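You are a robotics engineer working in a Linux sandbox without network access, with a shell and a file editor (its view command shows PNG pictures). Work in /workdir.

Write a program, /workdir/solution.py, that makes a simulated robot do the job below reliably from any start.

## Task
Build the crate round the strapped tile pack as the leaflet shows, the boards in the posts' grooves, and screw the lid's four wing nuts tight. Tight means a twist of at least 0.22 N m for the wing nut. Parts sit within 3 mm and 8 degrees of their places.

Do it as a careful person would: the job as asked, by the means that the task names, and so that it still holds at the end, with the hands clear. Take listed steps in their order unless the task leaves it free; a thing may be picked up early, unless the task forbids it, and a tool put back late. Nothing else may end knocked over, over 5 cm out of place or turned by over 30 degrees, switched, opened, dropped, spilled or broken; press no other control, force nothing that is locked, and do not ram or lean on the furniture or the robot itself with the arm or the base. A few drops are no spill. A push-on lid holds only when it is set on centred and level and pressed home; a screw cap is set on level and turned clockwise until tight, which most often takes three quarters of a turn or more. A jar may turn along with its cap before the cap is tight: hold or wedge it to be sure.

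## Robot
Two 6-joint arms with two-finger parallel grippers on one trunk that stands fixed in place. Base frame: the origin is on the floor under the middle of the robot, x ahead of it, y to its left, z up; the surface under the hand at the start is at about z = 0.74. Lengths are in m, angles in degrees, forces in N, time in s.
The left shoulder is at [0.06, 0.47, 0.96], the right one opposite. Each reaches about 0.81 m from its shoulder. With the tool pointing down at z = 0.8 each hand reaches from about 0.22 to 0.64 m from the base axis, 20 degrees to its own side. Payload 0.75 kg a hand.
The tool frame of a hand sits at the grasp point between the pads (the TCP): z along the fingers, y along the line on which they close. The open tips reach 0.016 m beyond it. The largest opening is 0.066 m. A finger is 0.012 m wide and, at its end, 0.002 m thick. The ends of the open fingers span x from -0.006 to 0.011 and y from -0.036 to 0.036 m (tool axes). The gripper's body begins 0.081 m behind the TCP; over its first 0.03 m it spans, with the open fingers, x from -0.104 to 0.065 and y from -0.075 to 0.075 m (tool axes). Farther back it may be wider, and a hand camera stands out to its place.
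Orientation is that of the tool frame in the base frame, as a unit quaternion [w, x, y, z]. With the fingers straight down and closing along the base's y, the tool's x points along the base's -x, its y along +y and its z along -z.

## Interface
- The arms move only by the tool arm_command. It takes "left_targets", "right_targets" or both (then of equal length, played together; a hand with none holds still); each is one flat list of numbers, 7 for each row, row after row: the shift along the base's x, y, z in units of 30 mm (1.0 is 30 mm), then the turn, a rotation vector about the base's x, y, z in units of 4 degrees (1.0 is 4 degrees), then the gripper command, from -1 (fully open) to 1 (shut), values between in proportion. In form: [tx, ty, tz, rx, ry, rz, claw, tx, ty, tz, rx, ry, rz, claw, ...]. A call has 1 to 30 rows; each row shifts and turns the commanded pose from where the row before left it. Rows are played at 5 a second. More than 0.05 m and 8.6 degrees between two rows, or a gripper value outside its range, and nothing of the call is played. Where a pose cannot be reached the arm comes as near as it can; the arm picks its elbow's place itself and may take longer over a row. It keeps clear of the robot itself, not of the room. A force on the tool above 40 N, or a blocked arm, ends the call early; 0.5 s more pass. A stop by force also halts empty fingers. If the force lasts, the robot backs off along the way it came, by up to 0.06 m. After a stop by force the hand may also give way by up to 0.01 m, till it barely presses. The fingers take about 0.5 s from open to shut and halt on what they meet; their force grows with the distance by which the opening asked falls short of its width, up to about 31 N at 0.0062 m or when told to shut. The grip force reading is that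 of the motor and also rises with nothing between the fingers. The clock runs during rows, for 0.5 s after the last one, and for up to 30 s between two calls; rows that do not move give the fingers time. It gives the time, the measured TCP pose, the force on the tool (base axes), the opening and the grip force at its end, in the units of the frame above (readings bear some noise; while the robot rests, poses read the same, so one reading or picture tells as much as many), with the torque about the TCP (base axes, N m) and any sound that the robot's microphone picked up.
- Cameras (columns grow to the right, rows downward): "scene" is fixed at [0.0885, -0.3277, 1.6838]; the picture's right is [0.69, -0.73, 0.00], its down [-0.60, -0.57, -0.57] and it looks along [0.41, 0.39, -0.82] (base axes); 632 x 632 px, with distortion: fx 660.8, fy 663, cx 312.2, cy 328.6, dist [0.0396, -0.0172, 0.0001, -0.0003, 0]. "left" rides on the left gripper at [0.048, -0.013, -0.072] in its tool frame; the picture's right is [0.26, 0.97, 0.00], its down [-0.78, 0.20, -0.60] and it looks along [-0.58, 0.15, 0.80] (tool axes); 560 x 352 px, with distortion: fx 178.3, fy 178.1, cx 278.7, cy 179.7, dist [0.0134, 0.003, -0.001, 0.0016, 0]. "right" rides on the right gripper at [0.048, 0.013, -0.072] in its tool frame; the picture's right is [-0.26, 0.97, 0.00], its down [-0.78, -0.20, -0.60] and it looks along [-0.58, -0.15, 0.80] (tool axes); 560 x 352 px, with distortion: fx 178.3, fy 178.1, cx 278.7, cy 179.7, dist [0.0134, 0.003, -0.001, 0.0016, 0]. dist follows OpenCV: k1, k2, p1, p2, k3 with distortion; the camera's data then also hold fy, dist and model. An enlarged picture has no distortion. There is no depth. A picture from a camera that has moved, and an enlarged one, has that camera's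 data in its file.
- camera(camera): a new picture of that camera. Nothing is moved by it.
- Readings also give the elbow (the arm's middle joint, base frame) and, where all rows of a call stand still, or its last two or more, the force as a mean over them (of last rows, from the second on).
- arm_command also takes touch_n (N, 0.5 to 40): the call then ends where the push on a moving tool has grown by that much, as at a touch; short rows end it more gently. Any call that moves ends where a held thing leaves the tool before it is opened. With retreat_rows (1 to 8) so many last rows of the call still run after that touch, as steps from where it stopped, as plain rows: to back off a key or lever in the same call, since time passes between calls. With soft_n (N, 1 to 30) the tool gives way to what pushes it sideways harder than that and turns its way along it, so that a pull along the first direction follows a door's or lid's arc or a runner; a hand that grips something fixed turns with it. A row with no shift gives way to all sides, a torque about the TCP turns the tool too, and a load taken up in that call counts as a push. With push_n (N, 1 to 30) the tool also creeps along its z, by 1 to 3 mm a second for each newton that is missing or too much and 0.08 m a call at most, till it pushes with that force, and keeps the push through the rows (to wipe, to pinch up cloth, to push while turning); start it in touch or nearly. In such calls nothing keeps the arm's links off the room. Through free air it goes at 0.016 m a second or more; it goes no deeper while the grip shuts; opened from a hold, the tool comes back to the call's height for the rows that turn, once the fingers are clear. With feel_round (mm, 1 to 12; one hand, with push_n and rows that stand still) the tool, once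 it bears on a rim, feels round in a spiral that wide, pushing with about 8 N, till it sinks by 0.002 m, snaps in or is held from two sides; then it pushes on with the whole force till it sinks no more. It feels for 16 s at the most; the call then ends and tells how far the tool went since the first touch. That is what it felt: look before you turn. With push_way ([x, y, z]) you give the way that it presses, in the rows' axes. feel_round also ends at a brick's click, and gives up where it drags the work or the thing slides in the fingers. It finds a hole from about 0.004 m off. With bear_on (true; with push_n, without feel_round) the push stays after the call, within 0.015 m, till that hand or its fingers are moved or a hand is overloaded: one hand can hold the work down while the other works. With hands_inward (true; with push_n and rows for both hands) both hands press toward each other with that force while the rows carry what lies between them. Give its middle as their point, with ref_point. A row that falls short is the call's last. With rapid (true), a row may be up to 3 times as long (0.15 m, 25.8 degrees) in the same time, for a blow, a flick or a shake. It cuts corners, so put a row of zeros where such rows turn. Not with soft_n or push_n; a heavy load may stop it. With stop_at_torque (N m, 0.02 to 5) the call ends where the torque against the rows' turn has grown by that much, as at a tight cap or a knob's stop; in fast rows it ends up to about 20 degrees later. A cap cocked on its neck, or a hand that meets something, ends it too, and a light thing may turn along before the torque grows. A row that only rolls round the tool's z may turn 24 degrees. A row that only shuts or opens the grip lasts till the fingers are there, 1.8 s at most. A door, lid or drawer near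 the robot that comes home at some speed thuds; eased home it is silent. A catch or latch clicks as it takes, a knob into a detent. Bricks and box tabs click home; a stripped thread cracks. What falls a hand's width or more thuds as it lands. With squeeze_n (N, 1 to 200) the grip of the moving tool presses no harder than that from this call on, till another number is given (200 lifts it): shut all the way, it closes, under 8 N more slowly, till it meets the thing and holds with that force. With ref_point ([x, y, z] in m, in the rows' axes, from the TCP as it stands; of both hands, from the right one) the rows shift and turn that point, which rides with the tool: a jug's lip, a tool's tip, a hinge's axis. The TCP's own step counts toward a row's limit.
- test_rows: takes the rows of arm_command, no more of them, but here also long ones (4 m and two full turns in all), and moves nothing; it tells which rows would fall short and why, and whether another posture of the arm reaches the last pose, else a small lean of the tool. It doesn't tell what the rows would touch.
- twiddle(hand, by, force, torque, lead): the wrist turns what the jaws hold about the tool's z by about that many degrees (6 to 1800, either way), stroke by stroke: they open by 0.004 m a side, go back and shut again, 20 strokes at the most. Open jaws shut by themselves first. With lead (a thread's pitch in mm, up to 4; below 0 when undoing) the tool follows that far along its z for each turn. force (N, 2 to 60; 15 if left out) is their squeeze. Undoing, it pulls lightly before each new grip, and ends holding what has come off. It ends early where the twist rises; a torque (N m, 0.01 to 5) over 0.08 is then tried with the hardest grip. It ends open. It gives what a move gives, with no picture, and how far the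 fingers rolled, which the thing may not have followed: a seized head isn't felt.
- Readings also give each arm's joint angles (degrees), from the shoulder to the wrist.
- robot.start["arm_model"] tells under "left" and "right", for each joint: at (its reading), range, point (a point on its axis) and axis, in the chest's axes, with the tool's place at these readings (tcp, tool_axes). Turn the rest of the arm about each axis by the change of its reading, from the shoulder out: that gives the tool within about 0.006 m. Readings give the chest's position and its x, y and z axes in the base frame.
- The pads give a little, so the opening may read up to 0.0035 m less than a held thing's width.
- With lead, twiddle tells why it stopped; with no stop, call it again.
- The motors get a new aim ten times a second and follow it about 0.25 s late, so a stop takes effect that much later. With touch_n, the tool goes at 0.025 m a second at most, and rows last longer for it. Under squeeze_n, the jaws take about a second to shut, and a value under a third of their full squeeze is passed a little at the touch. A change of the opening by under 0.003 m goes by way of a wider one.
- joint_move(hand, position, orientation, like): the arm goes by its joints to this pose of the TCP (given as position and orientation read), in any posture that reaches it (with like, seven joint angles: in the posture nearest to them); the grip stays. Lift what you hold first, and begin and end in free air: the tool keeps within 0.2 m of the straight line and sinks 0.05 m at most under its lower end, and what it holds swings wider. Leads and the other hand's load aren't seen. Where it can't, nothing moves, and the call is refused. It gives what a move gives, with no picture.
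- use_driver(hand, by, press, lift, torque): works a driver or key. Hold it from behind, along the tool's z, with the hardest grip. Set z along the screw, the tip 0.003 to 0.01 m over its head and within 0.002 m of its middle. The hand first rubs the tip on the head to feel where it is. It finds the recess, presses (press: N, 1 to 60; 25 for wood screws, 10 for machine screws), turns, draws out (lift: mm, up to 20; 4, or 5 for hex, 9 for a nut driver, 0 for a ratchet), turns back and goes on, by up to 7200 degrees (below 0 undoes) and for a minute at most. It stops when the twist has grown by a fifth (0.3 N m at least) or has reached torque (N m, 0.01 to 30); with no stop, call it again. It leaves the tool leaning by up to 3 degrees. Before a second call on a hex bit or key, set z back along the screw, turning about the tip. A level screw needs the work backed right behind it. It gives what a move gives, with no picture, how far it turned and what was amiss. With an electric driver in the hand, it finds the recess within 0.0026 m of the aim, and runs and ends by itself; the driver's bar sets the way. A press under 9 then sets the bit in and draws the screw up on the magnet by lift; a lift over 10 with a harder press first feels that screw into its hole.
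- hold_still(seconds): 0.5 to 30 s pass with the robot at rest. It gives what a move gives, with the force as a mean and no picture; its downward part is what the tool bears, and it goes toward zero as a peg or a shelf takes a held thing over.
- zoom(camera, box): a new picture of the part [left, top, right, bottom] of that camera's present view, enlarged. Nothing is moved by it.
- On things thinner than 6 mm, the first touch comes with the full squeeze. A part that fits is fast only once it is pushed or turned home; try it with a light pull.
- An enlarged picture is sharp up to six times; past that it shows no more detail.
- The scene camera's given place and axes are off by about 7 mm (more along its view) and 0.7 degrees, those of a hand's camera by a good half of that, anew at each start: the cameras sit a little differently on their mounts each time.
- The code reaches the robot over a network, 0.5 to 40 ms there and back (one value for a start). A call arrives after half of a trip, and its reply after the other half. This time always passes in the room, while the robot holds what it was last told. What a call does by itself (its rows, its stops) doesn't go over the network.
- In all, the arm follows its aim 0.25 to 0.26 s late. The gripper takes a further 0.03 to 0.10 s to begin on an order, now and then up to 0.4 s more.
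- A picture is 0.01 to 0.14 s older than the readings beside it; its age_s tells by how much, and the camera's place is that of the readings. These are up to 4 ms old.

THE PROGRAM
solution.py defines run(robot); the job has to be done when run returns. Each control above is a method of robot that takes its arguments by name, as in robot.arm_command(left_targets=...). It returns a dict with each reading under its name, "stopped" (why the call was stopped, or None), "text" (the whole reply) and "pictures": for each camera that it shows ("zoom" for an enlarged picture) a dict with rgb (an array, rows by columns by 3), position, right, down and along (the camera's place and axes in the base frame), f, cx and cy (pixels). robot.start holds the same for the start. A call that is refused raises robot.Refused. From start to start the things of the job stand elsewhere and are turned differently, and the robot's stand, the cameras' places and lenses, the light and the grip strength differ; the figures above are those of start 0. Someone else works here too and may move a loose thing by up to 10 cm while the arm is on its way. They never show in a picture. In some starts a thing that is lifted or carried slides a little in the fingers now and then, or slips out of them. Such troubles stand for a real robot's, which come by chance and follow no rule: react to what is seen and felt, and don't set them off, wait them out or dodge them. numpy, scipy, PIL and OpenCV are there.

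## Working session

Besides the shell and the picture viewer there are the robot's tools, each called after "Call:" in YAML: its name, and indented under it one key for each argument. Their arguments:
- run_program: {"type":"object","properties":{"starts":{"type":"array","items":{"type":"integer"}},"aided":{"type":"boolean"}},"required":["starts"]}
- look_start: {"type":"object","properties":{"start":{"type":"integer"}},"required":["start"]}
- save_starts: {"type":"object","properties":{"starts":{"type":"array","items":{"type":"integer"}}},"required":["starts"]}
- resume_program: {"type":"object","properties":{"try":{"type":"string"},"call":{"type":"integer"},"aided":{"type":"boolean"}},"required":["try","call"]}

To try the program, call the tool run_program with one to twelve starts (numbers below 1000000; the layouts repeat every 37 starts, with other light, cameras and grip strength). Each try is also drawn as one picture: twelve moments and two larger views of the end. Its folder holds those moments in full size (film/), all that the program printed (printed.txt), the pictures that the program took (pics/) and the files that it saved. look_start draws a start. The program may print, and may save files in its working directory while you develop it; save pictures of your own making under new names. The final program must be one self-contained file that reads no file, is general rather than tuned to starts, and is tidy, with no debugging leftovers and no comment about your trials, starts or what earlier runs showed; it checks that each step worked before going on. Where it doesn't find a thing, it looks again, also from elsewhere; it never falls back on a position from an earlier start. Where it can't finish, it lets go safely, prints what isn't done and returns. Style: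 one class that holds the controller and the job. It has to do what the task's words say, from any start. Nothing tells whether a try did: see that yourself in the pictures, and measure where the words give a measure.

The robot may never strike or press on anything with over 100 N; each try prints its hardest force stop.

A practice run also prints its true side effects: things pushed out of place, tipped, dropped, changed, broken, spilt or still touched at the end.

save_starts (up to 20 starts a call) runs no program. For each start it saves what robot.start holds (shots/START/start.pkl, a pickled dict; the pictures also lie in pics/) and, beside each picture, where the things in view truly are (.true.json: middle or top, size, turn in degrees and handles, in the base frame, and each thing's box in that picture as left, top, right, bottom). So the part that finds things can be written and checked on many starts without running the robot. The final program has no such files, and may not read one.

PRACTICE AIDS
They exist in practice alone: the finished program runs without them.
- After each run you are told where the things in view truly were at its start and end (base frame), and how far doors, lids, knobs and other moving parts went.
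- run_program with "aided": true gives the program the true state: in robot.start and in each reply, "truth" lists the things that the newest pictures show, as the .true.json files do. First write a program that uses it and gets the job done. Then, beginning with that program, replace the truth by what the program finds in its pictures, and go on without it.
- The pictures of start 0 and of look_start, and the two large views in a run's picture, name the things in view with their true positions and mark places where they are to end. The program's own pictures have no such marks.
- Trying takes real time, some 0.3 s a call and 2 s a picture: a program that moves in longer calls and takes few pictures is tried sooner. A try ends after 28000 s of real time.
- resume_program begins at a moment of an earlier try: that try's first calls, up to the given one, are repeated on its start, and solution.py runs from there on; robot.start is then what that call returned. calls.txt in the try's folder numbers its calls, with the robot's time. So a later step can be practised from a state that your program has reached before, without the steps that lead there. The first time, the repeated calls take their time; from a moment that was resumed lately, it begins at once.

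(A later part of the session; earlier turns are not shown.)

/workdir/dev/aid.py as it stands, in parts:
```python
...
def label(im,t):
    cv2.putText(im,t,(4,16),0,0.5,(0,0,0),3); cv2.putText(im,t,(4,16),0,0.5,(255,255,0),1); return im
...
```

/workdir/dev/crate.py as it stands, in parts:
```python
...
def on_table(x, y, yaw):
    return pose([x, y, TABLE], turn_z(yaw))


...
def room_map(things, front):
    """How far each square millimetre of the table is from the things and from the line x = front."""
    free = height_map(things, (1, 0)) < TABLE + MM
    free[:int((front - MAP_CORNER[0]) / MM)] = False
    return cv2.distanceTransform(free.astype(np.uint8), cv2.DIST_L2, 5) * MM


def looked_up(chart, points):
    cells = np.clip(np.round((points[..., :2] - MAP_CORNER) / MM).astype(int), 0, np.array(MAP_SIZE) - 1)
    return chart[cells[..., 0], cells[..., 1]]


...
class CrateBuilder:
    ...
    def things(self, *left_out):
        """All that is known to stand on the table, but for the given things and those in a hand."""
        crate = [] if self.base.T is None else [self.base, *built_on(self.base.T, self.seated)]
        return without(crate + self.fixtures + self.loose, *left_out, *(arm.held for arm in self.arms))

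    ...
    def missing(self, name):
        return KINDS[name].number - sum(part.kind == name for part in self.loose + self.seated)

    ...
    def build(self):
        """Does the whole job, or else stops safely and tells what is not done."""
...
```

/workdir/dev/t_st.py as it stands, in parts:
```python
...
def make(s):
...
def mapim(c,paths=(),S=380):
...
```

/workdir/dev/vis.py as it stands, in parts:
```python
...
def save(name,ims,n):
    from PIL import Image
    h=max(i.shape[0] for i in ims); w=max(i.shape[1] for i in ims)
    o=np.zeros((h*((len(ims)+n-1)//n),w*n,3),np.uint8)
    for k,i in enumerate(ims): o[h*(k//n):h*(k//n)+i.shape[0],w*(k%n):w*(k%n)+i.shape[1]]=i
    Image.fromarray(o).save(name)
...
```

```bash
cd /workdir; cat src/g_handle.py
```

```text
    # ------------------------------------------------------------ choosing how to hold a part

    def effort(self, arm, hold, T, above, gap, heights, fall=0.0):
        """How awkward it is to have a part in that hold at T and so far above, and how far short of T the hand has to stop."""
        q = self.reach(arm, T @ hold.G)
        top = None if q is None else self.reach(arm, raised(T @ hold.G, above))
        if top is None or np.abs(top - q).max() > 50 * DEG:
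            return np.inf, 0.0
        short = max(0.0, rise_to_clear(heights, arm_points(arm.stand, q, gap)))
        elbow = min(q[2], top[2]) / DEG
        stretch = max(0.0, 55 - elbow) / 15 + (max(0.0, 44 - elbow) / 4) ** 2
        if hold.heavy:
            stretch += max(0.0, 70 * DEG - joints_for(arm.stand, raised(T @ hold.G, 0.13))[2]) / (8 * DEG)
        return np.inf if short > fall else hold.cost + short / 0.02 + stretch + (q[3] / (70 * DEG)) ** 2, short

    def take_effort(self, arm, hold, T, heights):
        return self.effort(arm, hold, T, 0.045, hold.opening, heights)[0]

    def ways_to_take(self, part, heights):
        """The arms and holds in which a part can be taken up, the easiest first."""
        holds, alone = HOLDS[part.kind], height_map([part, *self.fixtures], ROOMY)
        if all(self.take_effort(arm, hold, part.T, alone) > 4 for arm, hold in itertools.product(self.arms, holds)):
            holds = holds + [aslant(hold, side * angle) for hold in holds for side in (-1, 1) for angle in (4, 8, 13, 19, 26)]
        return easiest_first(Record(arm=arm, hold=hold, cost=self.take_effort(arm, hold, part.T, heights))
                             for arm, hold in itertools.product(self.arms, holds))

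    def ways_to_seat(self, seats):
        """The arms and holds in which a part can be brought into one of the seats, the easiest first."""
        heights, ways = height_map(self.things(), TIGHT), []
        for seat, arm in itertools.product(seats, self.arms):
            for S, hold in itertools.product(seat.poses, HOLDS[seat.kind]):
                T = self.base.T @ S
                if seat.kind != "nut" or (hold.tilt == 0 and hold.width > 0.03 and joints_for(arm.stand, T @ hold.G)[5] < -115 * DEG):
                    cost, short = self.effort(arm, hold, T, seat.mouth - S[2, 3] + seat.hover, hold.width + RELEASE, heights, seat.fall)
                    ways.append(Record(arm=arm, hold=hold, seat=seat, S=S, cost=cost, short=short))
        return easiest_first(ways)

    def direct_plan(self, parts, puts):
        """A part and a way to seat it that go well together, or None. Parts that stand near the crate are taken first."""
        heights, plans = height_map(self.things(), ROOMY), []
        for part in parts:
            distance = min(np.linalg.norm((part.T - self.base.T)[:2, 3]), 0.25)
            plans += [Record(part=part, take=take, put=put, cost=take.cost + put.cost + 10 * distance)
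                      for take in self.ways_to_take(part, heights) for put in puts
                      if take.arm is put.arm and (take.hold.square or take.hold) is put.hold]
        return next(iter(easiest_first(plans)), None)

    def relay_plan(self, part, takes, puts=(), taken=(), limit=np.inf):
        """One of the ways to take a part, and a free spot of table from which one of the puts can be made; or None."""
        things = [*self.things(part), *taken]
        heights, room = height_map(things, ROOMY), room_map(things, self.front)
        places = np.array(list(itertools.product(np.arange(self.front, 0.64, 0.025), np.arange(-0.45, 0.5, 0.025),
                                                 np.arange(0, KINDS[part.kind].period, 30 * DEG))))
        rooms = looked_up(room, spread_on_table(places, footprint(part.shape))).min(1)
        costs = 0.04 / (rooms + 1e-6) + 2 * np.linalg.norm(places[:, :2] - self.base.T[:2, 3], axis=1)
        puts = easiest_first({(put.arm.hand, id(put.hold)): put for put in puts[::-1]}.values())[:8]
        best = Record(cost=limit)
        for k in np.argsort(costs):
            if rooms[k] > 0.012 and costs[k] + min([put.cost for put in puts], default=0) < best.cost:
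                T = on_table(*places[k])
                onward = costs[k] + min((put.cost + self.take_effort(put.arm, put.hold, T, heights) for put in puts), default=0)
                for take in takes[:6]:
                    if onward + take.cost < best.cost:
                        cost = onward + take.cost + self.take_effort(take.arm, take.hold.square or take.hold, T, heights)
                        best = Record(cost=cost, part=part, take=take, T=T) if cost < best.cost else best
        return best if best.cost < limit else None

    def easiest_relay(self, parts, puts=(), taken=(), limit=np.inf):
        """A plan to stand one of the parts elsewhere on the table, or None."""
        heights = height_map(self.things(), ROOMY)
        options = [(part, self.ways_to_take(part, heights)) for part in parts]
        options = sorted((option for option in options if option[1]), key=lambda option: option[1][0].cost)
        return next(filter(None, (self.relay_plan(part, takes, puts, taken, limit) for part, takes in options)), None)

    # ------------------------------------------------------------ taking up and setting down

    def refit(self, arm, part):
        """Corrects the pose of a thing on the table from the hand's picture; forgets a loose part that is no longer there."""
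        kind, others = KINDS[part.kind], self.things(part)
        view = self.snap(arm, apply(part.T, part.shape.corners), 0.015, 3)
        fit = closest_fit(view, kind, round_about(part.T, 5 * MM), others, (5, 2.5, 1.2, 0.6))
        self.trace("refit", view, part, fit, others)
        if fit.score < 0.8 * kind.least or fit.count < 0.1 * len(part.shape.points) or apart(fit.T, part.T)[1] > 30 * DEG:
            self.lose(part, "the %s is not where it was" % part.kind)
        part.T = levelled(fit.T @ pose(UP * part.shape.high[2]), fit.T[2, 3] - TABLE)

    def lose(self, part, why):
        self.loose, self.seated, self.lost = without(self.loose, part), without(self.seated, part), part
        raise RuntimeError(why)

    def hover(self, arm, part, hold, **options):
        arm.claw = claw_for(hold.opening)
        self.travel(arm, raised(part.T @ hold.G, clearing(part, hold) + 0.014), **options)

    def grasp(self, arm, part, hold):
        """Comes down on a part and closes the fingers on it; returns its pose in the tool's axes."""
        depth = clearing(part, hold)
        for _ in range(3):
            self.refit(arm, part)
            miss = apply(inverse(raised(part.T @ hold.G, depth)) @ self.tool(arm), PAD) - PAD
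            if np.linalg.norm(miss) < 3 * MM:
                break
            self.come_over(arm, raised(part.T @ hold.G, depth), [PAD], 1.2 * MM)
        self.slide(arm, part.T @ hold.G, 0.006)
        self.trace("grasp", apply(inverse(part.T @ hold.G) @ self.tool(arm), PAD) - PAD)
        grip = inverse(self.tool(arm)) @ part.T
        if hold.square:
            self.set_gap(arm, 0, squeeze_n=200 if hold.heavy else 6)
            self.trace("shut", arm.gap)
            self.slide(arm, raised(self.tool(arm), 0.022), 0.004)
        self.set_gap(arm, 0, squeeze_n=200)
        self.trace("shut", arm.gap)
        if not gripping(arm, hold):
            self.set_gap(arm, hold.opening)
            self.lose(part, "the fingers did not close on the %s" % part.kind)
        return centred(grip, hold.square or hold)

    def pick(self, arm, part, hold):
        """Takes a loose part up."""
        self.hover(arm, part, hold)
        arm.grip = self.grasp(arm, part, hold)
        arm.held, arm.hold = part, hold.square or hold
        self.slide(arm, raised(self.tool(arm), 0.03), 0.006)
        self.check_grip(arm)
        self.insist_on_grip(arm)

    def load(self, arm):
        """The held part as a thing to be fitted: it may have slid between the pads, but stays square to them."""
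        part, T = arm.held, self.tool(arm) @ centred(arm.grip, arm.hold)
        if not gripping(arm, arm.hold):
            arm.held, part.T = None, T
            self.lose(part, "the %s has slipped out of the fingers" % part.kind)
        across = np.abs(arm.hold.G[:3, 1])
        return Record(shape=part.shape, T=T, spread=np.r_[(2 - 1.7 * across) * MM, (0.15 + 2 * across) * DEG])

    def check_grip(self, arm):
        """Makes sure that the hand still has its part and finds how far that has sunk or swung; returns the picture."""
        thing, pads = self.load(arm), self.tool(arm) @ pose(PAD)
        view = self.snap(arm, apply(thing.T, thing.shape.corners), 0.015, 3)
        starts = [raised(pads @ pose(R=turn_y(swing * DEG)) @ inverse(pads) @ thing.T, -sink * MM)
                  for sink in (0, 6, 12, 18) for swing in (0, -7, 7, -14, 14)]
        fit = best_fit([view], thing.shape, starts, thing.spread, (4, 2, 1, 0.5))
        self.trace("grip", view, arm, fit)
        if fit.score > 0.3:
            arm.grip = inverse(self.tool(arm)) @ fit.T
        return view

    @staticmethod
    def insist_on_grip(arm):
        """Gives up a grip in which the part has swung far or sunk to the fingertips."""
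        highest = (apply(arm.hold.G, PAD)[2] + arm.held.shape.high[2]) / 2 + 4 * MM
        if apart(arm.grip, inverse(arm.hold.G))[1] > 12 * DEG or apply(inverse(arm.grip), PAD)[2] > highest:
            raise RuntimeError("the %s has slid in the fingers" % arm.held.kind)

    def set_down(self, arm, T):
        """Stands the held part on the table."""
        part = arm.held
        self.travel(arm, raised(T @ inverse(arm.grip), 0.03))
        self.check_grip(arm)
        self.come_over(arm, raised(T @ inverse(arm.grip), 0.007), apply(arm.grip, FEET[part.kind]), 1.5 * MM)
        self.slide(arm, raised(T @ inverse(arm.grip), -0.002), 0.003)
        part.T = levelled(self.tool(arm) @ arm.grip)
        self.let_go(arm, arm.hold.opening)
        self.slide(arm, raised(self.tool(arm), clearing(part, arm.hold) + 0.008), 0.008)
        self.refit(arm, part)

    def let_go(self, arm, gap):
        self.set_gap(arm, gap)
        arm.held = None

    def relay(self, plan):
        """Stands a part elsewhere on the table, and returns it."""
        if plan is None:
            raise RuntimeError("there is no way to bring the next part into reach")
        self.trace("relay", plan)
        self.pick(plan.take.arm, plan.part, plan.take.hold)
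        self.set_down(plan.take.arm, plan.T)
        return plan.part

    def make_room(self, parts):
        """Stands other parts aside until the fingers can get at one of the given ones."""
        for count, part in itertools.product(range(4), parts):
            near = sorted(without(self.loose, part), key=lambda other: apart(other.T, part.T)[0])[:count]
            if self.ways_to_take(part, height_map(self.things(*near), ROOMY)):
                while near:
                    near = without(near, self.relay(self.easiest_relay(near, taken=[Record(shape=CRATE, T=part.T)])))
                return

    # ------------------------------------------------------------ bringing a part into its seat

    def watch(self, arm, put, goals):
        """Puts an arm's camera where it sees a seat from the side, between its open fingers, clear of the other arm at its goals."""
        heights, lid, holder = height_map(self.things(), WIDE), put.seat.kind == "lid", arm.other
        target = apply(self.base.T, [*put.S[:2, 3], put.seat.mouth - 0.02 * lid])
        busy = np.vstack([arm_balls(holder.stand, joints_for(holder.stand, goal)) for goal in goals])
        points = apply(inverse(put.hold.G), KINDS[put.seat.kind].shape.corners * [0.7, 0.7, 0.1])
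        places = []
        for distance, rise, swing in itertools.product((0.27, 0.33, 0.4)[lid:], (20, 28, 38, 48), range(55, 150, 15)):
            way = turn_z(swing * DEG * arm.side)[:, 0] * np.cos(rise * DEG) + UP * np.sin(rise * DEG)
            eye = target + distance * way
            goal = self.viewpoint(arm, eye, target, off_axis=26 * DEG, aside=7 * DEG * arm.side)
            q = self.reach(arm, goal)
            if (q is not None and q[2] > BENT and room_between(arm_balls(arm.stand, q), busy) > 0.04
                    and rise_to_clear(heights, arm_points(arm.stand, q, 0.066)) < -0.01):
                hidden = blocked(points, apply(inverse(goals[0]), eye), gripper_shape(round(put.hold.width / MM)).solids, 0).mean()
                places.append(Record(goal=goal, cost=3 * hidden + 5 * distance + abs(rise - 26) / 20 + abs(swing - 100) / 90
                                     + abs(way @ goals[0][:3, 0])))
        if not places:
            raise RuntimeError("the %s arm finds no place to watch from" % arm.hand)
        arm.claw = -1.0
        self.travel(arm, easiest_first(places)[0].goal)

    @staticmethod
    def crate_shape(parts):
        """The base with the given seated parts on it."""
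        return joined([Record(shape=BASE, T=pose()), *(Record(shape=part.shape, T=part.seat) for part in parts)])

    def neighbours(self, kind, S):
        """The two seated posts beside a board's seat."""
        return [part for part in self.seated if "board" in kind and part.kind == "post" and np.hypot(*(part.seat - S)[:2, 3]) < 0.08]

    def measure(self, put, part, thing=None):
        """Fits the crate and a part to both hands' pictures. The part is held, or else about as the thing says.

        Returns the part's fit and the pose of its seat; that of a board is taken from the grooves of the posts.
        """
        arm, S, near, start = put.arm, put.S, self.neighbours(part.kind, put.S), levelled(self.base.T)
        views = [self.snap(arm, apply(thing.T, part.shape.corners), 0.015, 3) if thing else self.check_grip(arm)]
        thing = thing or self.load(arm)
        opening = apply(start @ raised(S, put.seat.mouth - S[2, 3]), part.shape.corners * [1, 1, 0])
        whole, own = apply(start, BASE.corners), np.vstack([apply(thing.T, part.shape.corners), opening])
        views += [self.snap(arm.other, whole, 0.01, 6, CAMERA_DOUBT), self.snap(arm.other, own, 0.012, 6, CAMERA_DOUBT)]
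        if part.kind == "lid":
            tips = sorted(apply(start, BASE.rods[:, [0, 1, 3]]), key=lambda tip: np.linalg.norm(tip - views[1].camera[:3, 3]))
            views += [self.snap(arm.other, [tip], 0.03, 6, CAMERA_DOUBT) for tip in tips[:2]]
        else:
            views.append(self.snap(arm, whole, 0.0, 3))
        frame = [other for other in without(self.seated, part, *near) if other.kind in ("post", "lid")]
        shape, rest = self.crate_shape(frame), without(self.seated, part, *near, *frame)
        others = self.fixtures + without(self.loose, part) + built_on(start, rest)
        rough = best_fit(views, shape, round_about(start, 4 * MM)[::2], spread_of(4, 1, 0.3, 2), (5, 2.5, 1),
                         [thing, *others, *built_on(start, near)])
        start = levelled(rough.T @ pose(UP * put.seat.mouth))
        things = [Record(shape=shape, T=start, spread=spread_of(3, 1, 0.3, 2)), thing, *built_on(start, near)]
        base, fit, *sides = fit_things(views, things, (4, 2, 1, 0.6, 0.4), others)
        self.trace("measure", [base, fit, *sides], things, others, views, arm)
        if base.score < 0.26:
            self.lose(self.base, "the crate is not where it was")
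        self.base.T, goal = levelled(base.T @ pose(UP * put.seat.mouth)), base.T @ S
        if len(sides) == 2:
            along = goal[:3, 0]
            first, second = sorted(sides, key=lambda side: side.T[:3, 3] @ along)
            ends = [apply(inverse(goal) @ side.T, np.r_[0.011 * np.round(side.T[:3, :2].T @ along * way), 0.104])
                    for side, way in ((first, 1), (second, -1))]
            x, y, _ = ends[1] - ends[0]
            goal = goal @ pose(np.mean(ends, axis=0) * [1, 1, 0], turn_z(np.arctan2(y, x)))
        return fit, goal

    def jiggle(self, arm, T, radius, twist, descent=0.0):
        """Presses the held part down to the pose T while it circles and twists a little, to find its way in."""
        shares = np.arange(1, 41) / 40
        circling = [T @ pose(radius * min(0.3 + share, 1) * turn_z(10 * np.pi * share)[:, 0] + UP * descent * max(1 - 1.25 * share, 0),
                             turn_z(twist * np.sin(7 * np.pi * share))) for share in shares]
        self.follow((arm, [joints_for(arm.stand, P @ inverse(arm.grip)) for P in [*circling, T]]), learn=0)

    def approach(self, put):
        """Brings the held part high over its seat, where the other hand watches it."""
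        arm, T = put.arm, self.base.T @ put.S @ inverse(put.arm.grip)
        goals = [raised(T, put.seat.mouth - put.S[2, 3] + put.seat.hover), raised(T, put.short)]
        self.watch(arm.other, put, goals + [goals[1] @ pose(R=turn_z(k * np.pi / 4)) for k in range(8) if put.seat.kind == "nut"])
        self.travel(arm, goals[0], other_yields=False)

    def errors_at_mouth(self, put):
        """How far the held part's feet are from the mouth of its seat, and the pose of the seat."""
        fit, goal = self.measure(put, put.arm.held)
        put.arm.grip, feet = inverse(self.tool(put.arm)) @ fit.T, FEET[put.seat.kind]
        errors = apply(inverse(raised(goal, put.seat.mouth - put.S[2, 3])) @ fit.T, feet) - feet
        self.trace("align", errors)
        return Record(aside=np.hypot(*errors.T[:2]).max(), low=errors[:, 2].min(), high=errors[:, 2].max(),
                      inside=errors[:, 2].max() < -put.seat.bite and np.abs(errors[:, :2]).max() < 3.5 * MM), goal

    def enter(self, put):
        """Lines the held part up with its seat and lets it down until it is guided; returns the pose of the seat."""
        arm, entry, presses = put.arm, put.seat.mouth - put.S[2, 3], 0
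        for attempt in range(18):
            errors, goal = self.errors_at_mouth(put)
            if errors.inside:
                return goal
            if errors.low < MM:
                self.slide(arm, raised(self.tool(arm), 0.008 - errors.low), 0.004)
            self.insist_on_grip(arm)
            if not (MM < errors.low and errors.high < 8 * MM and errors.aside < put.seat.play * (1 + attempt / 8)):
                self.come_over(arm, raised(goal, entry + 0.005) @ inverse(arm.grip), apply(arm.grip, FEET[put.seat.kind]),
                               0.55 * put.seat.play, 7)
                continue
            if presses:
                self.jiggle(arm, raised(goal, entry - 0.006), (1.2 + 0.3 * presses) * MM, 0.6 * DEG, 0.008)
            else:
                self.slide(arm, raised(goal, entry - 0.006) @ inverse(arm.grip), 0.003)
            presses += 1
        raise RuntimeError("the %s does not go in" % put.seat.kind)

    def let_down(self, put, goal):
        """Lowers the held part, which is guided already, into its seat, lets go and checks that it sits there."""
        arm, part, entry = put.arm, put.arm.held, put.seat.mouth - put.S[2, 3]
        end = raised(goal, put.short - 1.5 * MM)
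        height = (self.tool(arm) @ arm.grip - end)[2, 3]
        for stop in np.linspace(height, 0, int(height / 0.04) + 2)[1:]:
            if self.slide(arm, raised(end, stop) @ inverse(arm.grip), 0.006, 0.5 * (stop > 0)) > (8 if stop else 4) * MM:
                self.jiggle(arm, raised(end, stop - 2 * MM), 1.2 * MM, (3 if part.kind == "post" else 1) * DEG)
            self.trace("down", (self.tool(arm) @ arm.grip - raised(end, stop))[:3, 3])
            if (self.tool(arm) @ arm.grip - end)[2, 3] > stop + 8 * MM:
                self.slide(arm, raised(goal, entry + 0.01) @ inverse(arm.grip), 0.006)
                raise RuntimeError("the %s sticks on its way down" % part.kind)
        self.let_go(arm, arm.hold.width + RELEASE)
        part.T = goal
        self.slide(arm, raised(self.tool(arm), max(entry * ("board" in part.kind), clearing(part, arm.hold) + 0.008)), 0.008)
        self.count_seated(part, put)
        if not self.sits(put, part, spread_of(1, 2, 1, 1)):
            self.lose(part, "the %s does not sit in its place" % part.kind)
        part.place = put.seat

    def sits(self, put, part, spread):
        """Whether the pictures show a part that has been let go in its seat."""
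        fit, goal = self.measure(put, part, Record(shape=part.shape, T=self.base.T @ part.seat, spread=spread))
        self.trace("seated", fit, goal)
        top = part.shape.high * UP
        return fit.score > 0.2 and np.abs(apply(fit.T, top) - apply(goal, top)).max() < 4 * MM

    def count_seated(self, part, put):
        part.seat, part.place = put.S, None
        self.loose = without(self.loose, part)
        self.seated.append(part)
```

```bash
cd /workdir; cat src/h_job.py; cat dev/dry.py dev/devc.py dev/short.py dev/whole.py
```

```text
    # ------------------------------------------------------------ the wing nuts

    def start_nut(self, put):
        """Turns the held nut, which is pressed on its rod, into the thread, and checks that before it is let go."""
        arm, part, angle = put.arm, put.arm.held, STROKE[1] - put.arm.read[5]
        self.roll(arm, angle, 12 * DEG)
        if not self.errors_at_mouth(put)[0].inside:
            self.roll(arm, -angle, 12 * DEG)
            raise RuntimeError("the nut has not taken the thread")
        self.let_go(arm, arm.hold.opening)
        self.count_seated(part, put)
        self.slack = Record(part=part, put=put)

    def over_nut(self, put, wrist):
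        """The upright tool pose, with the wrist at that angle, that has the fingertips beside the wings and clear of the lid."""
        T = pointing(apply(self.base.T, put.S[:3, 3] + 0.024 * UP), 0, 0)
        return T @ pose(R=turn_z(wrist + put.arm.offsets[5] - joints_for(put.arm.stand, T)[5]))

    def run_down(self, put):
        """Turns a nut, with the half-open jaws as a spanner on its wings, until the twist is well over what is asked."""
        arm, idle = put.arm, []
        for _ in range(16):
            self.set_gap(arm, put.hold.opening)
            if not arm.aim_known:
                self.renew_aim(arm)
            self.roll(arm, STROKE[0] - arm.read[5], 22 * DEG)
            self.come_over(arm, self.over_nut(put, STROKE[0]), tolerance=1.5 * MM, tries=4)
            self.set_gap(arm, 0.026)
            stopped = self.roll(arm, STROKE[1] - arm.read[5], 16 * DEG, stop_at_torque=0.2)
            self.trace("stroke", arm, put, stopped)
            free, twists = np.median(idle) if idle else 0.08, []
            if not stopped and arm.twist < free + 0.2:
                idle.append(arm.twist)
                continue
            self.send([(arm, [self.aim_for(arm, joints_for(arm.stand, self.over_nut(put, arm.read[5])), 0)])])
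            while len(twists) < 12 and arm.read[5] < 160 * DEG:
                self.roll(arm, 3 * DEG, 1.6 * DEG)
                self.trace("stroke", arm, put, None)
                twists.append(arm.twist - free)
                if twists[-1] > TWIST or (np.array(twists) > TWIST - 0.05).sum() > 3:
                    return self.trace("tight", arm.twist, free)
        raise RuntimeError("the nut does not get tight")

    def tighten(self, part, put):
        """Tightens a nut that has taken the thread, and checks that it is down on the lid."""
        arm, goal = put.arm, raised(self.over_nut(put, STROKE[0]), 0.035)
        if apart(self.tool(arm), goal)[0] > 0.035:
            self.watch(arm.other, put, [goal @ pose(R=turn_z(k * np.pi / 4)) for k in range(8)])
            arm.claw = claw_for(put.hold.opening)
            self.travel(arm, goal, other_yields=False)
        self.run_down(put)
        part.seat = pose(put.S[:3, 3], turn_z(yaw_of(inverse(self.base.T) @ self.tool(arm)) + WING_LAG))
        self.roll(arm, -20 * DEG)
        self.set_gap(arm, put.hold.opening)
        self.slide(arm, raised(self.tool(arm), 0.035), 0.008)
        if not self.sits(put, part, spread_of(2, 2, 0.5, 12)):
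            raise RuntimeError("the nut is not down on the lid")
        part.place, self.slack = put.seat, None

    # ------------------------------------------------------------ sliding the base into reach

    def ways_to_station(self):
        """Paths along the table that end with all rods of the base in reach from straight above, the best first."""
        start = np.array([*self.base.T[:2, 3], yaw_of(self.base.T)])
        steps = np.stack(np.meshgrid(np.arange(-36, 7), np.arange(-26, 27), np.arange(-20, 21), indexing="ij"), axis=-1)
        places, first = (start + steps * [0.01, 0.01, 5 * DEG]).reshape(-1, 3), np.flatnonzero(~steps.any(-1))[0]
        small = [part for part in self.loose if part.kind in ("post", "nut")]
        room = room_map(without(self.things(self.base), *small), 0)
        rim = np.array([point for point in footprint(BASE) if (np.abs(point) > BASE.high[:2] - MM).any()])
        rooms = np.concatenate([looked_up(room, spread_on_table(some, rim)).min(1) for some in np.array_split(places, 20)])
        overhang = self.front - spread_on_table(places, BASE.corners)[..., 0].min(1)
        allowed = (rooms > min(0.006, rooms[first] - MM)) & (overhang < max(0.022, overhang[first] + MM))
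        tolls = np.where(allowed, 0.03 + 1e-5 / (rooms + MM) ** 2, np.inf)
        costs, before = cheapest_paths(tolls.reshape(steps.shape[:3]), first)
        shoulders = np.array([arm.stand[:2, 3] for arm in self.arms])
        rods = np.linalg.norm(spread_on_table(places, BASE.rods)[:, :, None] - shoulders, axis=3).min(2).max(1)
        middle = np.linalg.norm(places[:, None, :2] - shoulders, axis=2).max(1)
        costs += np.maximum(rods - 0.5, 0) ** 2 * 500 + np.maximum(rods - 0.535, 0) ** 2 * 4000
        costs += np.maximum(middle - 0.56, 0) * 15 + 0.04 / (rooms + 0.01)
        costs += np.maximum(overhang, 0) * 20 + np.abs(places[:, 2] - start[2]) * 0.5 + np.where(rods < 0.564, 0, np.inf)
        costs[first] -= 1.5
        ways = []
        for last in np.argsort(costs)[:300]:
            cells = [last]
            while before[cells[0]] >= 0:
                cells.insert(0, before[cells[0]])
            swept = spread_on_table(places[cells[1:]], rim)
            hits = [part for part in small if np.linalg.norm(swept - part.T[:2, 3], axis=2).min(initial=1) < 0.036]
            ways.append(Record(cost=costs[last] + 0.5 * len(hits), path=[on_table(*place) for place in places[cells]], hits=hits))
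        return easiest_first(ways)

    def pinches_for(self, path):
        """For each arm a hold on a rod of the base, and the joint angles with which it follows the path; or None.

        Where the tools cannot turn as far as the base does, the rods turn between the fingers.
        """
        heights, own_heights = height_map(self.things(), ROOMY), height_map([self.base], ROOMY)
        holds = [way for arm in self.arms for way in easiest_first(
            Record(arm=arm, hold=hold, cost=self.take_effort(arm, hold, path[0], heights)) for hold in ROD_HOLDS)]
        for lag in (0, 0.5, 1):
            ways = {arm.hand: [] for arm in self.arms}
            for way in holds:
                rod, stand = pose([*way.hold.corner, 0]), way.arm.stand
                poses = [T @ rod @ pose(R=turn_z(lag * yaw_of(inverse(T) @ path[0]))) @ inverse(rod) @ way.hold.G for T in path]
                way.joints = [joints_for(stand, T) for T in poses]
                if (all(map(within_reach, way.joints)) and self.reach(way.arm, raised(poses[-1], 0.04)) is not None
                        and all(rise_to_clear(own_heights, apply(path[0] @ inverse(T), arm_points(stand, q, way.hold.opening))) < 0
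                                for T, q in zip(path[::-3], way.joints[::-3]))):
                    way.balls = [arm_balls(stand, q) for q in way.joints[:1] + way.joints[::-3]]
                    ways[way.arm.hand].append(way)
            for left, right in sorted(itertools.product(*ways.values()), key=lambda pair: pair[0].cost + pair[1].cost):
                if left.hold.corner != right.hold.corner and all(room_between(a, b) > 0.02 for a, b in zip(left.balls, right.balls)):
                    return left, right
        return None

    def slide_base(self, path, pinches):
        """Takes the base by two of its rods and slides it along the path."""
        for k, way in enumerate(pinches):
            self.hover(way.arm, self.base, way.hold, other_yields=k == 0)
        for way in pinches:
            self.grasp(way.arm, self.base, way.hold)
        self.follow(*((way.arm, way.joints[1:]) for way in pinches), learn=0)
        self.base.T = path[-1]
        for way in pinches:
            self.set_gap(way.arm, way.hold.opening)
        for way in pinches:
            self.slide(way.arm, raised(self.tool(way.arm), 0.04), 0.008)
        self.refit(pinches[0].arm, self.base)

    def bring_base(self):
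        """Slides the base to where the hands can work on all of it, and stands small parts out of its way first."""
        for way in self.ways_to_station()[::10]:
            pinches = len(way.path) > 1 and self.pinches_for(way.path)
            if pinches is not None:
                break
        else:
            raise RuntimeError("there is no way to bring the base into reach")
        self.trace("station", way, pinches)
        crate = Record(shape=CRATE, T=way.path[-1])
        taken = [crate, *(Record(shape=BASE, T=T) for T in way.path)]
        heights = height_map([*self.things(self.base), crate], ROOMY)
        nuts = [part for part in without(self.loose, *way.hits) if part.kind == "nut" and not self.ways_to_take(part, heights)]
        parts = way.hits + nuts
        while parts:
            self.make_room(parts)
            parts = without(parts, self.relay(self.easiest_relay(parts, taken=taken)))
        if pinches:
            self.slide_base(way.path, pinches)

    # ------------------------------------------------------------ the job

    def free_seats(self, seats):
        return without(seats, *(part.place for part in self.seated))

    def within_grasp(self, parts, puts):
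        """A plan to take one of the parts straight to a seat; first stands one elsewhere if that makes it much easier."""
        for _ in range(3):
            plan = self.direct_plan(parts, puts)
            detour = self.easiest_relay(parts, puts, limit=plan.take.cost + plan.put.cost - 0.5 if plan else np.inf)
            if plan and not detour:
                return plan
            leaning = [Record(arm=puts[0].arm, hold=hold, cost=hold.cost) for hold in HOLDS[parts[0].kind] if hold.tilt in (30, 60)]
            parts = [self.relay(detour or self.easiest_relay(parts, leaning))]
        raise RuntimeError("the %s is out of reach" % parts[0].kind)

    def fill_seat(self, seats):
        """Puts one part into one of the seats."""
        if not self.slack:
            seats = [seat for seat in seats if seat.kind == seats[0].kind]
            parts = [part for part in self.loose if part.kind == seats[0].kind]
            self.make_room(parts)
            puts = self.ways_to_seat(seats)
            if not puts:
                raise RuntimeError("no %s can be brought to its place" % seats[0].kind)
            plan = self.within_grasp(parts, puts)
            self.trace("plan", plan)
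            self.pick(plan.take.arm, plan.part, plan.take.hold)
            self.approach(plan.put)
            goal = self.enter(plan.put)
            if plan.part.kind != "nut":
                return self.let_down(plan.put, goal)
            self.start_nut(plan.put)
        return self.tighten(self.slack.part, self.slack.put)

    def prepare(self):
        self.scan_for_base()
        self.learn_arms()

    def empty_hands(self):
        """Stands what a hand holds on the table, and opens fingers that are shut on nothing."""
        for arm in self.arms:
            if arm.held:
                self.rise(arm)
                hold = Record(**{**vars(arm.hold), "G": inverse(arm.grip)})
                plan = self.relay_plan(arm.held, [Record(arm=arm, hold=hold, cost=0)])
                if plan is None:
                    raise RuntimeError("there is no room to put the %s down" % arm.held.kind)
                self.set_down(arm, plan.T)
            elif arm.claw == 1:
                self.set_gap(arm, arm.gap + 0.02)

    def persist(self, step):
        """Takes a step. Where it goes wrong, empties the hands, looks for what is lost, and takes it anew."""
        for _ in range(5):
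            try:
                if self.lost is self.base:
                    self.find_crate()
                self.empty_hands()
                if self.lost:
                    self.search()
                return step()
            except (RuntimeError, self.robot.Refused) as error:
                self.trace("trouble", error)
                trouble = error
        raise RuntimeError(trouble)

    def stand_clear(self):
        for arm in self.arms:
            self.park(arm)

    def build(self):
        """Does the whole job, or else stops safely and tells what is not done."""
        try:
            for step in (self.prepare, self.survey, self.find_front, self.bring_base):
                self.persist(step)
            for _, seats in STEPS:
                while self.free_seats(seats):
                    self.persist(lambda: self.fill_seat(self.free_seats(seats)))
        except RuntimeError as error:
            print("Not done: %s, because %s." % (", ".join(name for name, seats in STEPS if self.free_seats(seats)), error))
        self.lost = None
        try:
            self.persist(self.stand_clear)
        except RuntimeError as error:
            print("The hands are not parked, because %s." % error)


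def run(robot):
    CrateBuilder(robot).build()
from t_st import *
class Dry(Dev):
    pics=False
    def trace(c,tag,*a):
        if tag=='plan':
            p=a[0]; T=c.base.T@p.put.S@p.put.hold.G; e=p.put.seat.mouth-p.put.S[2,3]+p.put.seat.hover
            q=joints_for(p.put.arm.stand,raised(T,e))[2]/DEG; qt=joints_for(p.take.arm.stand,raised(p.part.T@p.take.hold.G,0.045))[2]/DEG
            c.out.append('%s%s%d%s'%(p.part.kind[:2],p.put.arm.hand[0].upper(),p.put.hold.tilt,('(q%.0f)'%q if q<42 else '')+('(t%.0f)'%qt if qt<42 else '')+('(as)' if p.take.hold.square else '')))
        elif tag=='relay':
            p=a[0]; qt=joints_for(p.take.arm.stand,raised(p.part.T@p.take.hold.G,0.045))[2]/DEG; qs=joints_for(p.take.arm.stand,raised(p.T@(p.take.hold.square or p.take.hold).G,0.045))[2]/DEG
            c.out.append('r:%s%s%d%s'%(p.part.kind[:2],p.take.arm.hand[0].upper(),p.take.hold.tilt,('(t%.0f)'%qt if qt<42 else '')+('(s%.0f)'%qs if qs<42 else '')+('(as)' if p.take.hold.square else '')))
        elif tag=='trouble':
            import traceback; c.out.append('TROUBLE[%s %s]'%(a[0],[f.name for f in traceback.extract_tb(a[0].__traceback__)][2:]))
    def follow(c,*ps,**k):
        for a,p in ps:
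            if len(p)>2: c.minq=min(c.minq,min(q[2] for q in p)/DEG)
            a.read=p[-1]-a.offsets; a.gap=(1-a.claw)*0.033 if a.claw<1 else a.gap
    def renew_aim(c,arm): arm.aim_known=True
    def come_over(c,arm,goal,*a,**k): arm.read=joints_for(arm.stand,goal)
    def set_gap(c,arm,gap,**k): arm.claw=claw_for(gap); arm.gap=gap
    def roll(c,arm,angle,*a,**k): arm.read[5]+=angle
    def refit(c,arm,part): pass
    def check_grip(c,arm): pass
    def grasp(c,arm,part,hold):
        arm.read=joints_for(arm.stand,part.T@hold.G); arm.gap=hold.width; arm.claw=1; return inverse((hold.square or hold).G)
    def enter(c,put):
        goal=c.base.T@put.S; put.arm.read=joints_for(put.arm.stand,raised(goal,put.seat.mouth-put.S[2,3]-0.003)@put.hold.G); return goal
    def errors_at_mouth(c,put): return Record(inside=True),None
    def sits(c,*a): return True
    def run_down(c,put): put.arm.read=joints_for(put.arm.stand,c.over_nut(put,0))
    def prepare(c):
        for a in c.arms: a.read=joints_for(a.stand,c.parking_pose(a))
    def survey(c): pass
    def find_front(c): pass
def one(s):
    c=make(s); c.__class__=Dry; c.out=[]; c.minq=99; rng=np.random.default_rng(s+int(os.environ.get('SEED',0)))
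    while c.missing('nut'):
        T=on_table(rng.uniform(c.front+0.04,0.66),rng.uniform(-0.52,-0.02),rng.uniform(0,6))
        if looked_up(room_map(c.things(),c.front),T[:3,3])>0.05: c.loose.append(Record(kind='nut',shape=KINDS['nut'].shape,T=T))
    t=time.time(); c.build(); return '%d n%d minq %.0f %.0fs '%(s,len(c.seated),c.minq,time.time()-t)+' '.join(c.out)
if __name__=='__main__':
    import multiprocessing as mp
    with mp.Pool(2) as p:
        for o in p.imap(one,map(int,sys.argv[1:])): print(o,flush=True)
from exp import *
import os,sys
class Counting:
    def __init__(s,robot,n=0): s._r=robot; s.n=n; s.start=robot.start; s.Refused=robot.Refused; s.time=robot.start['time']; s.last=robot.start
    def __getattr__(s,k):
        f=getattr(s._r,k)
        def g(*a,**kw):
            s.n+=1; r=f(*a,**kw); s.time=r.get('time',s.time); s.last=r if 'left_contact_force' in r else s.last; s.truth=r.get('truth') or getattr(s,'truth',None); return r
        return g
def dump(c):
    os.makedirs('ck',exist_ok=True)
    pickle.dump({k:v for k,v in vars(c).items() if k not in('robot','log')},open('ck/%d.pkl'%c.robot.n,'wb'))
def load(cls,robot,path):
    c=cls.__new__(cls); vars(c).update(pickle.load(open(path,'rb'))); c.robot=Counting(robot,int(os.path.basename(path)[:-4]))
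    c.base.shape=BASE
    for p in c.seated: p.place=p.place and min((s for _,ss in STEPS for s in ss if s.kind==p.kind),key=lambda s:np.linalg.norm((s.poses[0]-p.seat)[:3,3]))
    for p in c.loose+c.seated: p.shape=KINDS[p.kind].shape
    return c
def f1(x): return np.array2string(np.asarray(x,float),precision=1,suppress_small=True,separator=' ').replace('\n','')
def pc(A,B):
    x=pose_change(inverse(A)@B); return f1(x[:3]/MM)+f1(x[3:]/DEG)
class Dev(CrateBuilder):
    pics=True; keep=False
    def say(c,*a,loud=False):
        open('log.txt','a').write(' '.join(map(str,['%d %.0fs'%(c.robot.n,c.robot.time),*a]))+'\n')
        if loud: print('%d %.0fs'%(c.robot.n,c.robot.time),*a,flush=True)
    def shot(c,tag,ims,n=2):
        if c.pics:
            os.makedirs('dbg',exist_ok=True); save('dbg/%04d_%s.jpg'%(c.robot.n,tag),ims,n)
    def trace(c,tag,*a):
        if tag=='calibrated': c.say(a[0].hand,a[1],'err max %.1f'%a[2].max())
        elif tag=='survey': pickle.dump([slim(v) for v in a[0] if v],open('survey%d.pkl'%c.robot.n,'wb'))
        elif tag=='over': c.say('  over',f1(a[0]/MM),f1(a[1]/DEG))
        elif tag=='refit':
            v,part,fit,others=a; c.say('refit',part.kind,pc(part.T,fit.T),'%.2f/%.2f/%d'%(fit.score,fit.weakest,fit.count)); c.shot(tag,[draw(v,fit.shape,fit.T,others=others)],1)
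        elif tag=='grip':
            v,arm,fit=a; c.say('grip',arm.hand,pc(c.load(arm).T,fit.T),'%.2f/%.2f/%d'%(fit.score,fit.weakest,fit.count)); c.shot(tag,[draw(v,fit.shape,fit.T)],1)
        elif tag=='measure':
            fits,things,others,views,arm=a
            if c.keep: os.makedirs('ms',exist_ok=True); pickle.dump(dict(things=things,others=others,views=[slim(v) for v in views],tool=c.tool(arm),hold=arm.hold),open('ms/%d.pkl'%c.robot.n,'wb'))
            c.say('measure',' | '.join(pc(t.T,f.T)+' %.2f/%d'%(f.score,f.count) for f,t in zip(fits,things)),'cam',pc(c.camera(c.arms[0]) if apart(c.camera(c.arms[0]),fits[0].views[-1].camera)[0]<0.05 else c.camera(c.arms[1]),fits[0].views[-1].camera))
            ims=[]
            if c.pics:
                for v in fits[0].views:
                    im=v.rgb.copy()
                    for k,f in enumerate(fits): draw(v,f.shape,f.T,im,[(0,255,255),(0,255,0),(255,0,255),(255,0,255)][min(k,3)],others=[*others,*fits[:k],*fits[k+1:]])
                    ims.append(im)
            c.shot(tag,ims)
        elif tag=='seated': c.say('seated',pc(a[1],a[0].T),'%.2f'%a[0].score)
        elif tag in('align','grasp','shut','down'): c.say(tag,f1(np.asarray(a[0])/MM))
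        elif tag=='sight': pass
        elif tag=='stock':
            name,guess,close,fit,others=a; c.say('stock',name,f1([*fit.T[:2,3]/MM,yaw_of(fit.T)/DEG]),'wide %.2f/%.2f close %.2f/%.2f n %.2f'%(guess.score,guess.weakest,fit.score,fit.weakest,fit.count/len(fit.shape.points)))
            os.makedirs('st',exist_ok=True); pickle.dump(dict(name=name,guess=Record(T=guess.T,score=guess.score),close=slim(close),T=fit.T,score=fit.score,weakest=fit.weakest,n=fit.count/len(fit.shape.points),others=others),open('st/%d.pkl'%c.robot.n,'wb'))
        elif tag=='plan':
            p=a[0]; dump(c); c.say('PLAN',p.part.kind,p.put.arm.hand,'tilt',p.put.hold.tilt,f1(p.put.S[:3,3]/MM),'from',f1(p.part.T[:2,3]/MM),'short %.0f cost %.1f'%(p.put.short/MM,p.cost))
        elif tag=='relay':
            p=a[0]; dump(c); c.say('RELAY',p.part.kind,p.take.arm.hand,'tilt',p.take.hold.tilt,f1(p.part.T[:2,3]/MM),f1(p.T[:2,3]/MM),'cost %.1f'%p.cost)
        elif tag=='station':
            w,pins=a; dump(c); c.say('STATION',*[f1([*T[:2,3]/MM,yaw_of(T)/DEG]) for T in (w.path[0],w.path[-1])],'cost %.1f'%w.cost,[p.kind for p in w.hits],[(p.hold.corner,'%.1f'%p.cost) for p in pins or []],'front %.3f'%c.front)
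        elif tag=='stroke':
            arm,put,st=a; c.say('stroke',f1((c.tool(arm)[:3,3]-apply(c.base.T,put.S[:3,3]))/MM),'q5 %.0f twist %.2f gap %.1f'%(arm.read[5]/DEG,arm.twist,arm.gap/MM),st or '')
        elif tag=='trouble':
            import traceback; c.say('TROUBLE',a[0],[f.name for f in traceback.extract_tb(a[0].__traceback__)][1:],loud=True)
        else: c.say(tag,*a)
def begin(robot,cls=Dev):
    if robot.start['time']>0: return load(cls,robot,open('/workdir/dev/resume.txt').read().strip())
    return cls(Counting(robot))
import sys; sys.path.insert(0,'/workdir/dev')
from devc import *
def run(robot):
    c=begin(robot); t=time.process_time(); c.keep=True
    if len(STEPS)==6: del STEPS[2:4]
    try: c.build()
    finally:
        dump(c); c.say('seated',len(c.seated),'cpu %.0f'%(time.process_time()-t),loud=True)
import sys; sys.path.insert(0,'/workdir/dev')
from devc import *
def run(robot):
    c=begin(robot); t=time.process_time()
    try: c.build()
    finally:
        dump(c); c.say('seated',len(c.seated),'cpu %.0f'%(time.process_time()-t),loud=True)
```

```bash
cd /workdir/dev; cat t_st.py lay.py exp.py; OMP_NUM_THREADS=1 python3 dry.py 2 3 4 5
```

```text
import sys,glob; from devc import *
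from lay import layout
import lay
class Fake:
    Refused=ValueError
    def __init__(s): s.start=pickle.load(open('/workdir/shots/0/start.pkl','rb'))
def make(s):
    c=Dev(Counting(Fake()))
    for t in layout(s):
        k=NAMES.get(t['name'])
        if k=='base': c.base.T=levelled(tpose(t))
        elif k:
            c.loose.append(Record(kind=k,shape=KINDS[k].shape,T=levelled(tpose(t),KINDS[k].foot)))
            if KINDS[k].foot: c.fixtures.append(Record(shape=RACK,T=levelled(tpose(t))))
    c.front=min(apply(t.T,t.shape.corners)[:,0].min() for t in [c.base,*c.loose])-0.025
    if s==36: c.front=0.33
    return c
def mapim(c,paths=(),S=380):
    im=np.full((300,500,3),255,np.uint8); P=lambda p:(int(280-p[1]*S),int(330-p[0]*S))
    for h in SHOULDER: cv2.circle(im,P(SHOULDER[h]),int(0.562*S),(180,180,255),1)
    def box(t,col,w=1): cv2.polylines(im,[np.array([P(p) for p in apply(t.T,t.shape.corners)[[0,2,6,4]]])],True,col,w)
    for t in c.things(): box(t,(0,0,0))
    for T in paths: box(Record(shape=BASE,T=T),(255,150,0))
    if len(paths): box(Record(shape=BASE,T=paths[-1]),(255,0,0),2)
    cv2.line(im,P((c.front,1)),P((c.front,-1)),(0,200,0)); cv2.rectangle(im,(0,0),(499,299),(0,0,0))
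    return im
if __name__=='__main__':
    ims=[]
    for s in map(int,sys.argv[1:]):
        c=make(s); t=time.time(); ways=c.ways_to_station(); t1=time.time()-t
        for k,way in enumerate(ways[::10]):
            pins=len(way.path)>1 and c.pinches_for(way.path)
            if pins is not None: break
        if not ways: print(s,'NONE'); ims.append(mapim(c)); continue
        print(s,len(ways),k,'%.1fs %.1fs'%(t1,time.time()-t-t1),*[f1([*T[:2,3]/MM,yaw_of(T)/DEG]) for T in (way.path[0],way.path[-1])],'cost %.1f'%way.cost,len(way.hits),pins and ['%.1f'%p.cost for p in pins])
        ims.append(label(mapim(c,way.path[::4]+way.path[-1:]),str(s)))
    save('a.png',ims,4)
import json,glob,numpy as np,cv2,pickle
from kin import *
def layout(s):
    th=[]
    for f in sorted(glob.glob(f'/workdir/shots/{s}/pics/*.true.json')):
        for t in json.load(open(f))['things']:
            if not any(u['name']==t['name'] and np.hypot(*(np.array(u['centre'])-t['centre'])[:2])<0.004 for u in th): th.append(t)
    return th
if __name__=='__main__':
    from vis import save
    ims=[]
    S=380
    for s in range(37):
        im=np.full((300,500,3),255,np.uint8)
        P=lambda p:(int(260-p[1]*S+20),int(330-p[0]*S))
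        for h in SH:
            cv2.circle(im,P(SH[h]),int(0.575*S),(180,180,255),1); cv2.circle(im,P(SH[h]),int(0.53*S),(220,220,255),1)
        for t in layout(s):
            c=np.array(t['centre']); R=rz(D(t['yaw'])); a,b=t['size'][:2]
            pts=np.array([P(c+R@[i*a/2,j*b/2,0]) for i,j in[(1,1),(1,-1),(-1,-1),(-1,1)]])
            col={'crate base':(200,120,0),'strapped tile pack':(0,150,0),'grooved post':(150,0,0),'crate lid':(200,0,200)}.get(t['name'],(0,0,0))
            cv2.polylines(im,[pts],True,col,1)
            if t['name']=='crate base':
                for i in(-1,1):
                    for j in(-1,1): cv2.circle(im,P(c+R@[i*.075,j*.055,0]),2,col,-1)
        cv2.putText(im,str(s),(5,20),0,0.7,(0,0,0),2); cv2.rectangle(im,(0,0),(499,299),(0,0,0))
        ims.append(im)
    save('lay0.png',ims[:20],4); save('lay1.png',ims[20:],4)
from aid import *
NAMES={'crate base':'base','strapped tile pack':'pack','grooved post':'post','long side board':'long board','short side board':'short board','crate lid':'lid','wing nut':'nut'}
def report(c,truth):
    for t in truth:
        k=NAMES[t['name']]; T=tpose(t); c2=[p.T for p in c.loose if p.kind==k] if k!='base' else [c.base.T]
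        if not c2: print(k,'NONE'); continue
        P=min(c2,key=lambda P:apart(P,T)[0]); e=(P-T)[:2,3]/MM; a=wrapped(yaw_of(P)-yaw_of(T),KINDS[k].period)/DEG
        if np.hypot(*e)>9 or abs(a)>3 or k=='base': print(k,'err',e,'%.1f'%a)
    print('missing',{k:c.missing(k) for k in HOLDS if c.missing(k)},'fixtures',len(c.fixtures),'least',{k:round(float(min([p.score for p in c.loose if p.kind==k],default=0)),2) for k in HOLDS})
2 n10 minq 36 9s r:poL0 r:poL0 r:shR0 r:shR0 r:nuR0 paL10 poL0 poL0 poL0 poL30 shR0 r:shR10(s34) shL10 loL0 loL0 shR0 TROUBLE[there is no way to bring the next part into reach ['fill_seat', 'within_grasp', 'relay']] TROUBLE[there is no way to bring the next part into reach ['fill_seat', 'within_grasp', 'relay']] TROUBLE[there is no way to bring the next part into reach ['fill_seat', 'within_grasp', 'relay']] TROUBLE[there is no way to bring the next part into reach ['fill_seat', 'within_grasp', 'relay']] TROUBLE[there is no way to bring the next part into reach ['fill_seat', 'within_grasp', 'relay']]
3 n16 minq 37 29s r:nuR0 r:poL0 paL20 poL0 poL0 poL30 r:poL50 poR10 shR0 r:shR10(s36) shL20 loL0 loL-10 shR0 shR-50(q40) loL0 loL10 liR10(as) nuR0 nuR0 TROUBLE[there is no way to bring the next part into reach ['fill_seat', 'within_grasp', 'relay']] TROUBLE[there is no way to bring the next part into reach ['fill_seat', 'within_grasp', 'relay']] TROUBLE[there is no way to bring the next part into reach ['fill_seat', 'within_grasp', 'relay']] TROUBLE[there is no way to bring the next part into reach ['fill_seat', 'within_grasp', 'relay']] TROUBLE[there is no way to bring the next part into reach ['fill_seat', 'within_grasp', 'relay']]
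4 n14 minq 42 40s r:poL0 r:poL20 paL0 poL0 poL0 poL10 poL30 r:shR0 shL0 r:shR0 shL0 loL0 loL0 r:shR0 shL0 r:shR0 shL0 loL0 loL0(as) liR40 r:nuR0 r:nuR0 r:nuR0 TROUBLE[the nut is out of reach ['fill_seat', 'within_grasp']] r:nuR0 r:nuR0 r:nuR0 TROUBLE[the nut is out of reach ['fill_seat', 'within_grasp']] r:nuR0 r:nuR0 r:nuR0 TROUBLE[the nut is out of reach ['fill_seat', 'within_grasp']] r:nuR0 r:nuR0 r:nuR0 TROUBLE[the nut is out of reach ['fill_seat', 'within_grasp']] r:nuR0 r:nuR0 r:nuR0 TROUBLE[the nut is out of reach ['fill_seat', 'within_grasp']]
5 n16 minq 26 37s r:poL0 r:nuR0 paL30 poL0 poL0 poL20 r:poL10(s38) poR40 shR0 shR40(q33) loL0 loL-20 shR0 shR50(q40) loL30(t41) loL10(as) liR10 nuR0 nuR0 TROUBLE[there is no way to bring the next part into reach ['fill_seat', 'within_grasp', 'relay']] TROUBLE[there is no way to bring the next part into reach ['fill_seat', 'within_grasp', 'relay']] TROUBLE[there is no way to bring the next part into reach ['fill_seat', 'within_grasp', 'relay']] TROUBLE[there is no way to bring the next part into reach ['fill_seat', 'within_grasp', 'relay']] TROUBLE[there is no way to bring the next part into reach ['fill_seat', 'within_grasp', 'relay']]
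Not done: the wing nuts, because there is no way to bring the next part into reach.
Not done: the wing nuts, because there is no way to bring the next part into reach.
Not done: the upper boards, the lid, the wing nuts, because there is no way to bring the next part into reach.
Not done: the wing nuts, because the nut is out of reach.
```

```bash
cd /workdir/dev; cat > dry_map.py <<'E'
from dry import *
def one2(s):
    c=make(s); c.__class__=Dry; c.out=[]; c.minq=99; rng=np.random.default_rng(s+int(os.environ.get('SEED',0)))
    while c.missing('nut'):
        T=on_table(rng.uniform(c.front+0.04,0.66),rng.uniform(-0.52,-0.02),rng.uniform(0,6))
        if looked_up(room_map(c.things(),c.front),T[:3,3])>0.05: c.loose.append(Record(kind='nut',shape=KINDS['nut'].shape,T=T))
    a=mapim(c); c.build(); return [label(a,str(s)),mapim(c)]
if __name__=='__main__':
    import multiprocessing as mp
    with mp.Pool(2) as p: ims=sum(p.map(one2,map(int,sys.argv[1:])),[])
    save('a.png',ims,2)
E
OMP_NUM_THREADS=1 python3 dry_map.py 2 3 4 5
```

```text
Not done: the wing nuts, because there is no way to bring the next part into reach.
Not done: the wing nuts, because there is no way to bring the next part into reach.
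Not done: the upper boards, the lid, the wing nuts, because there is no way to bring the next part into reach.
Not done: the wing nuts, because the nut is out of reach.
```

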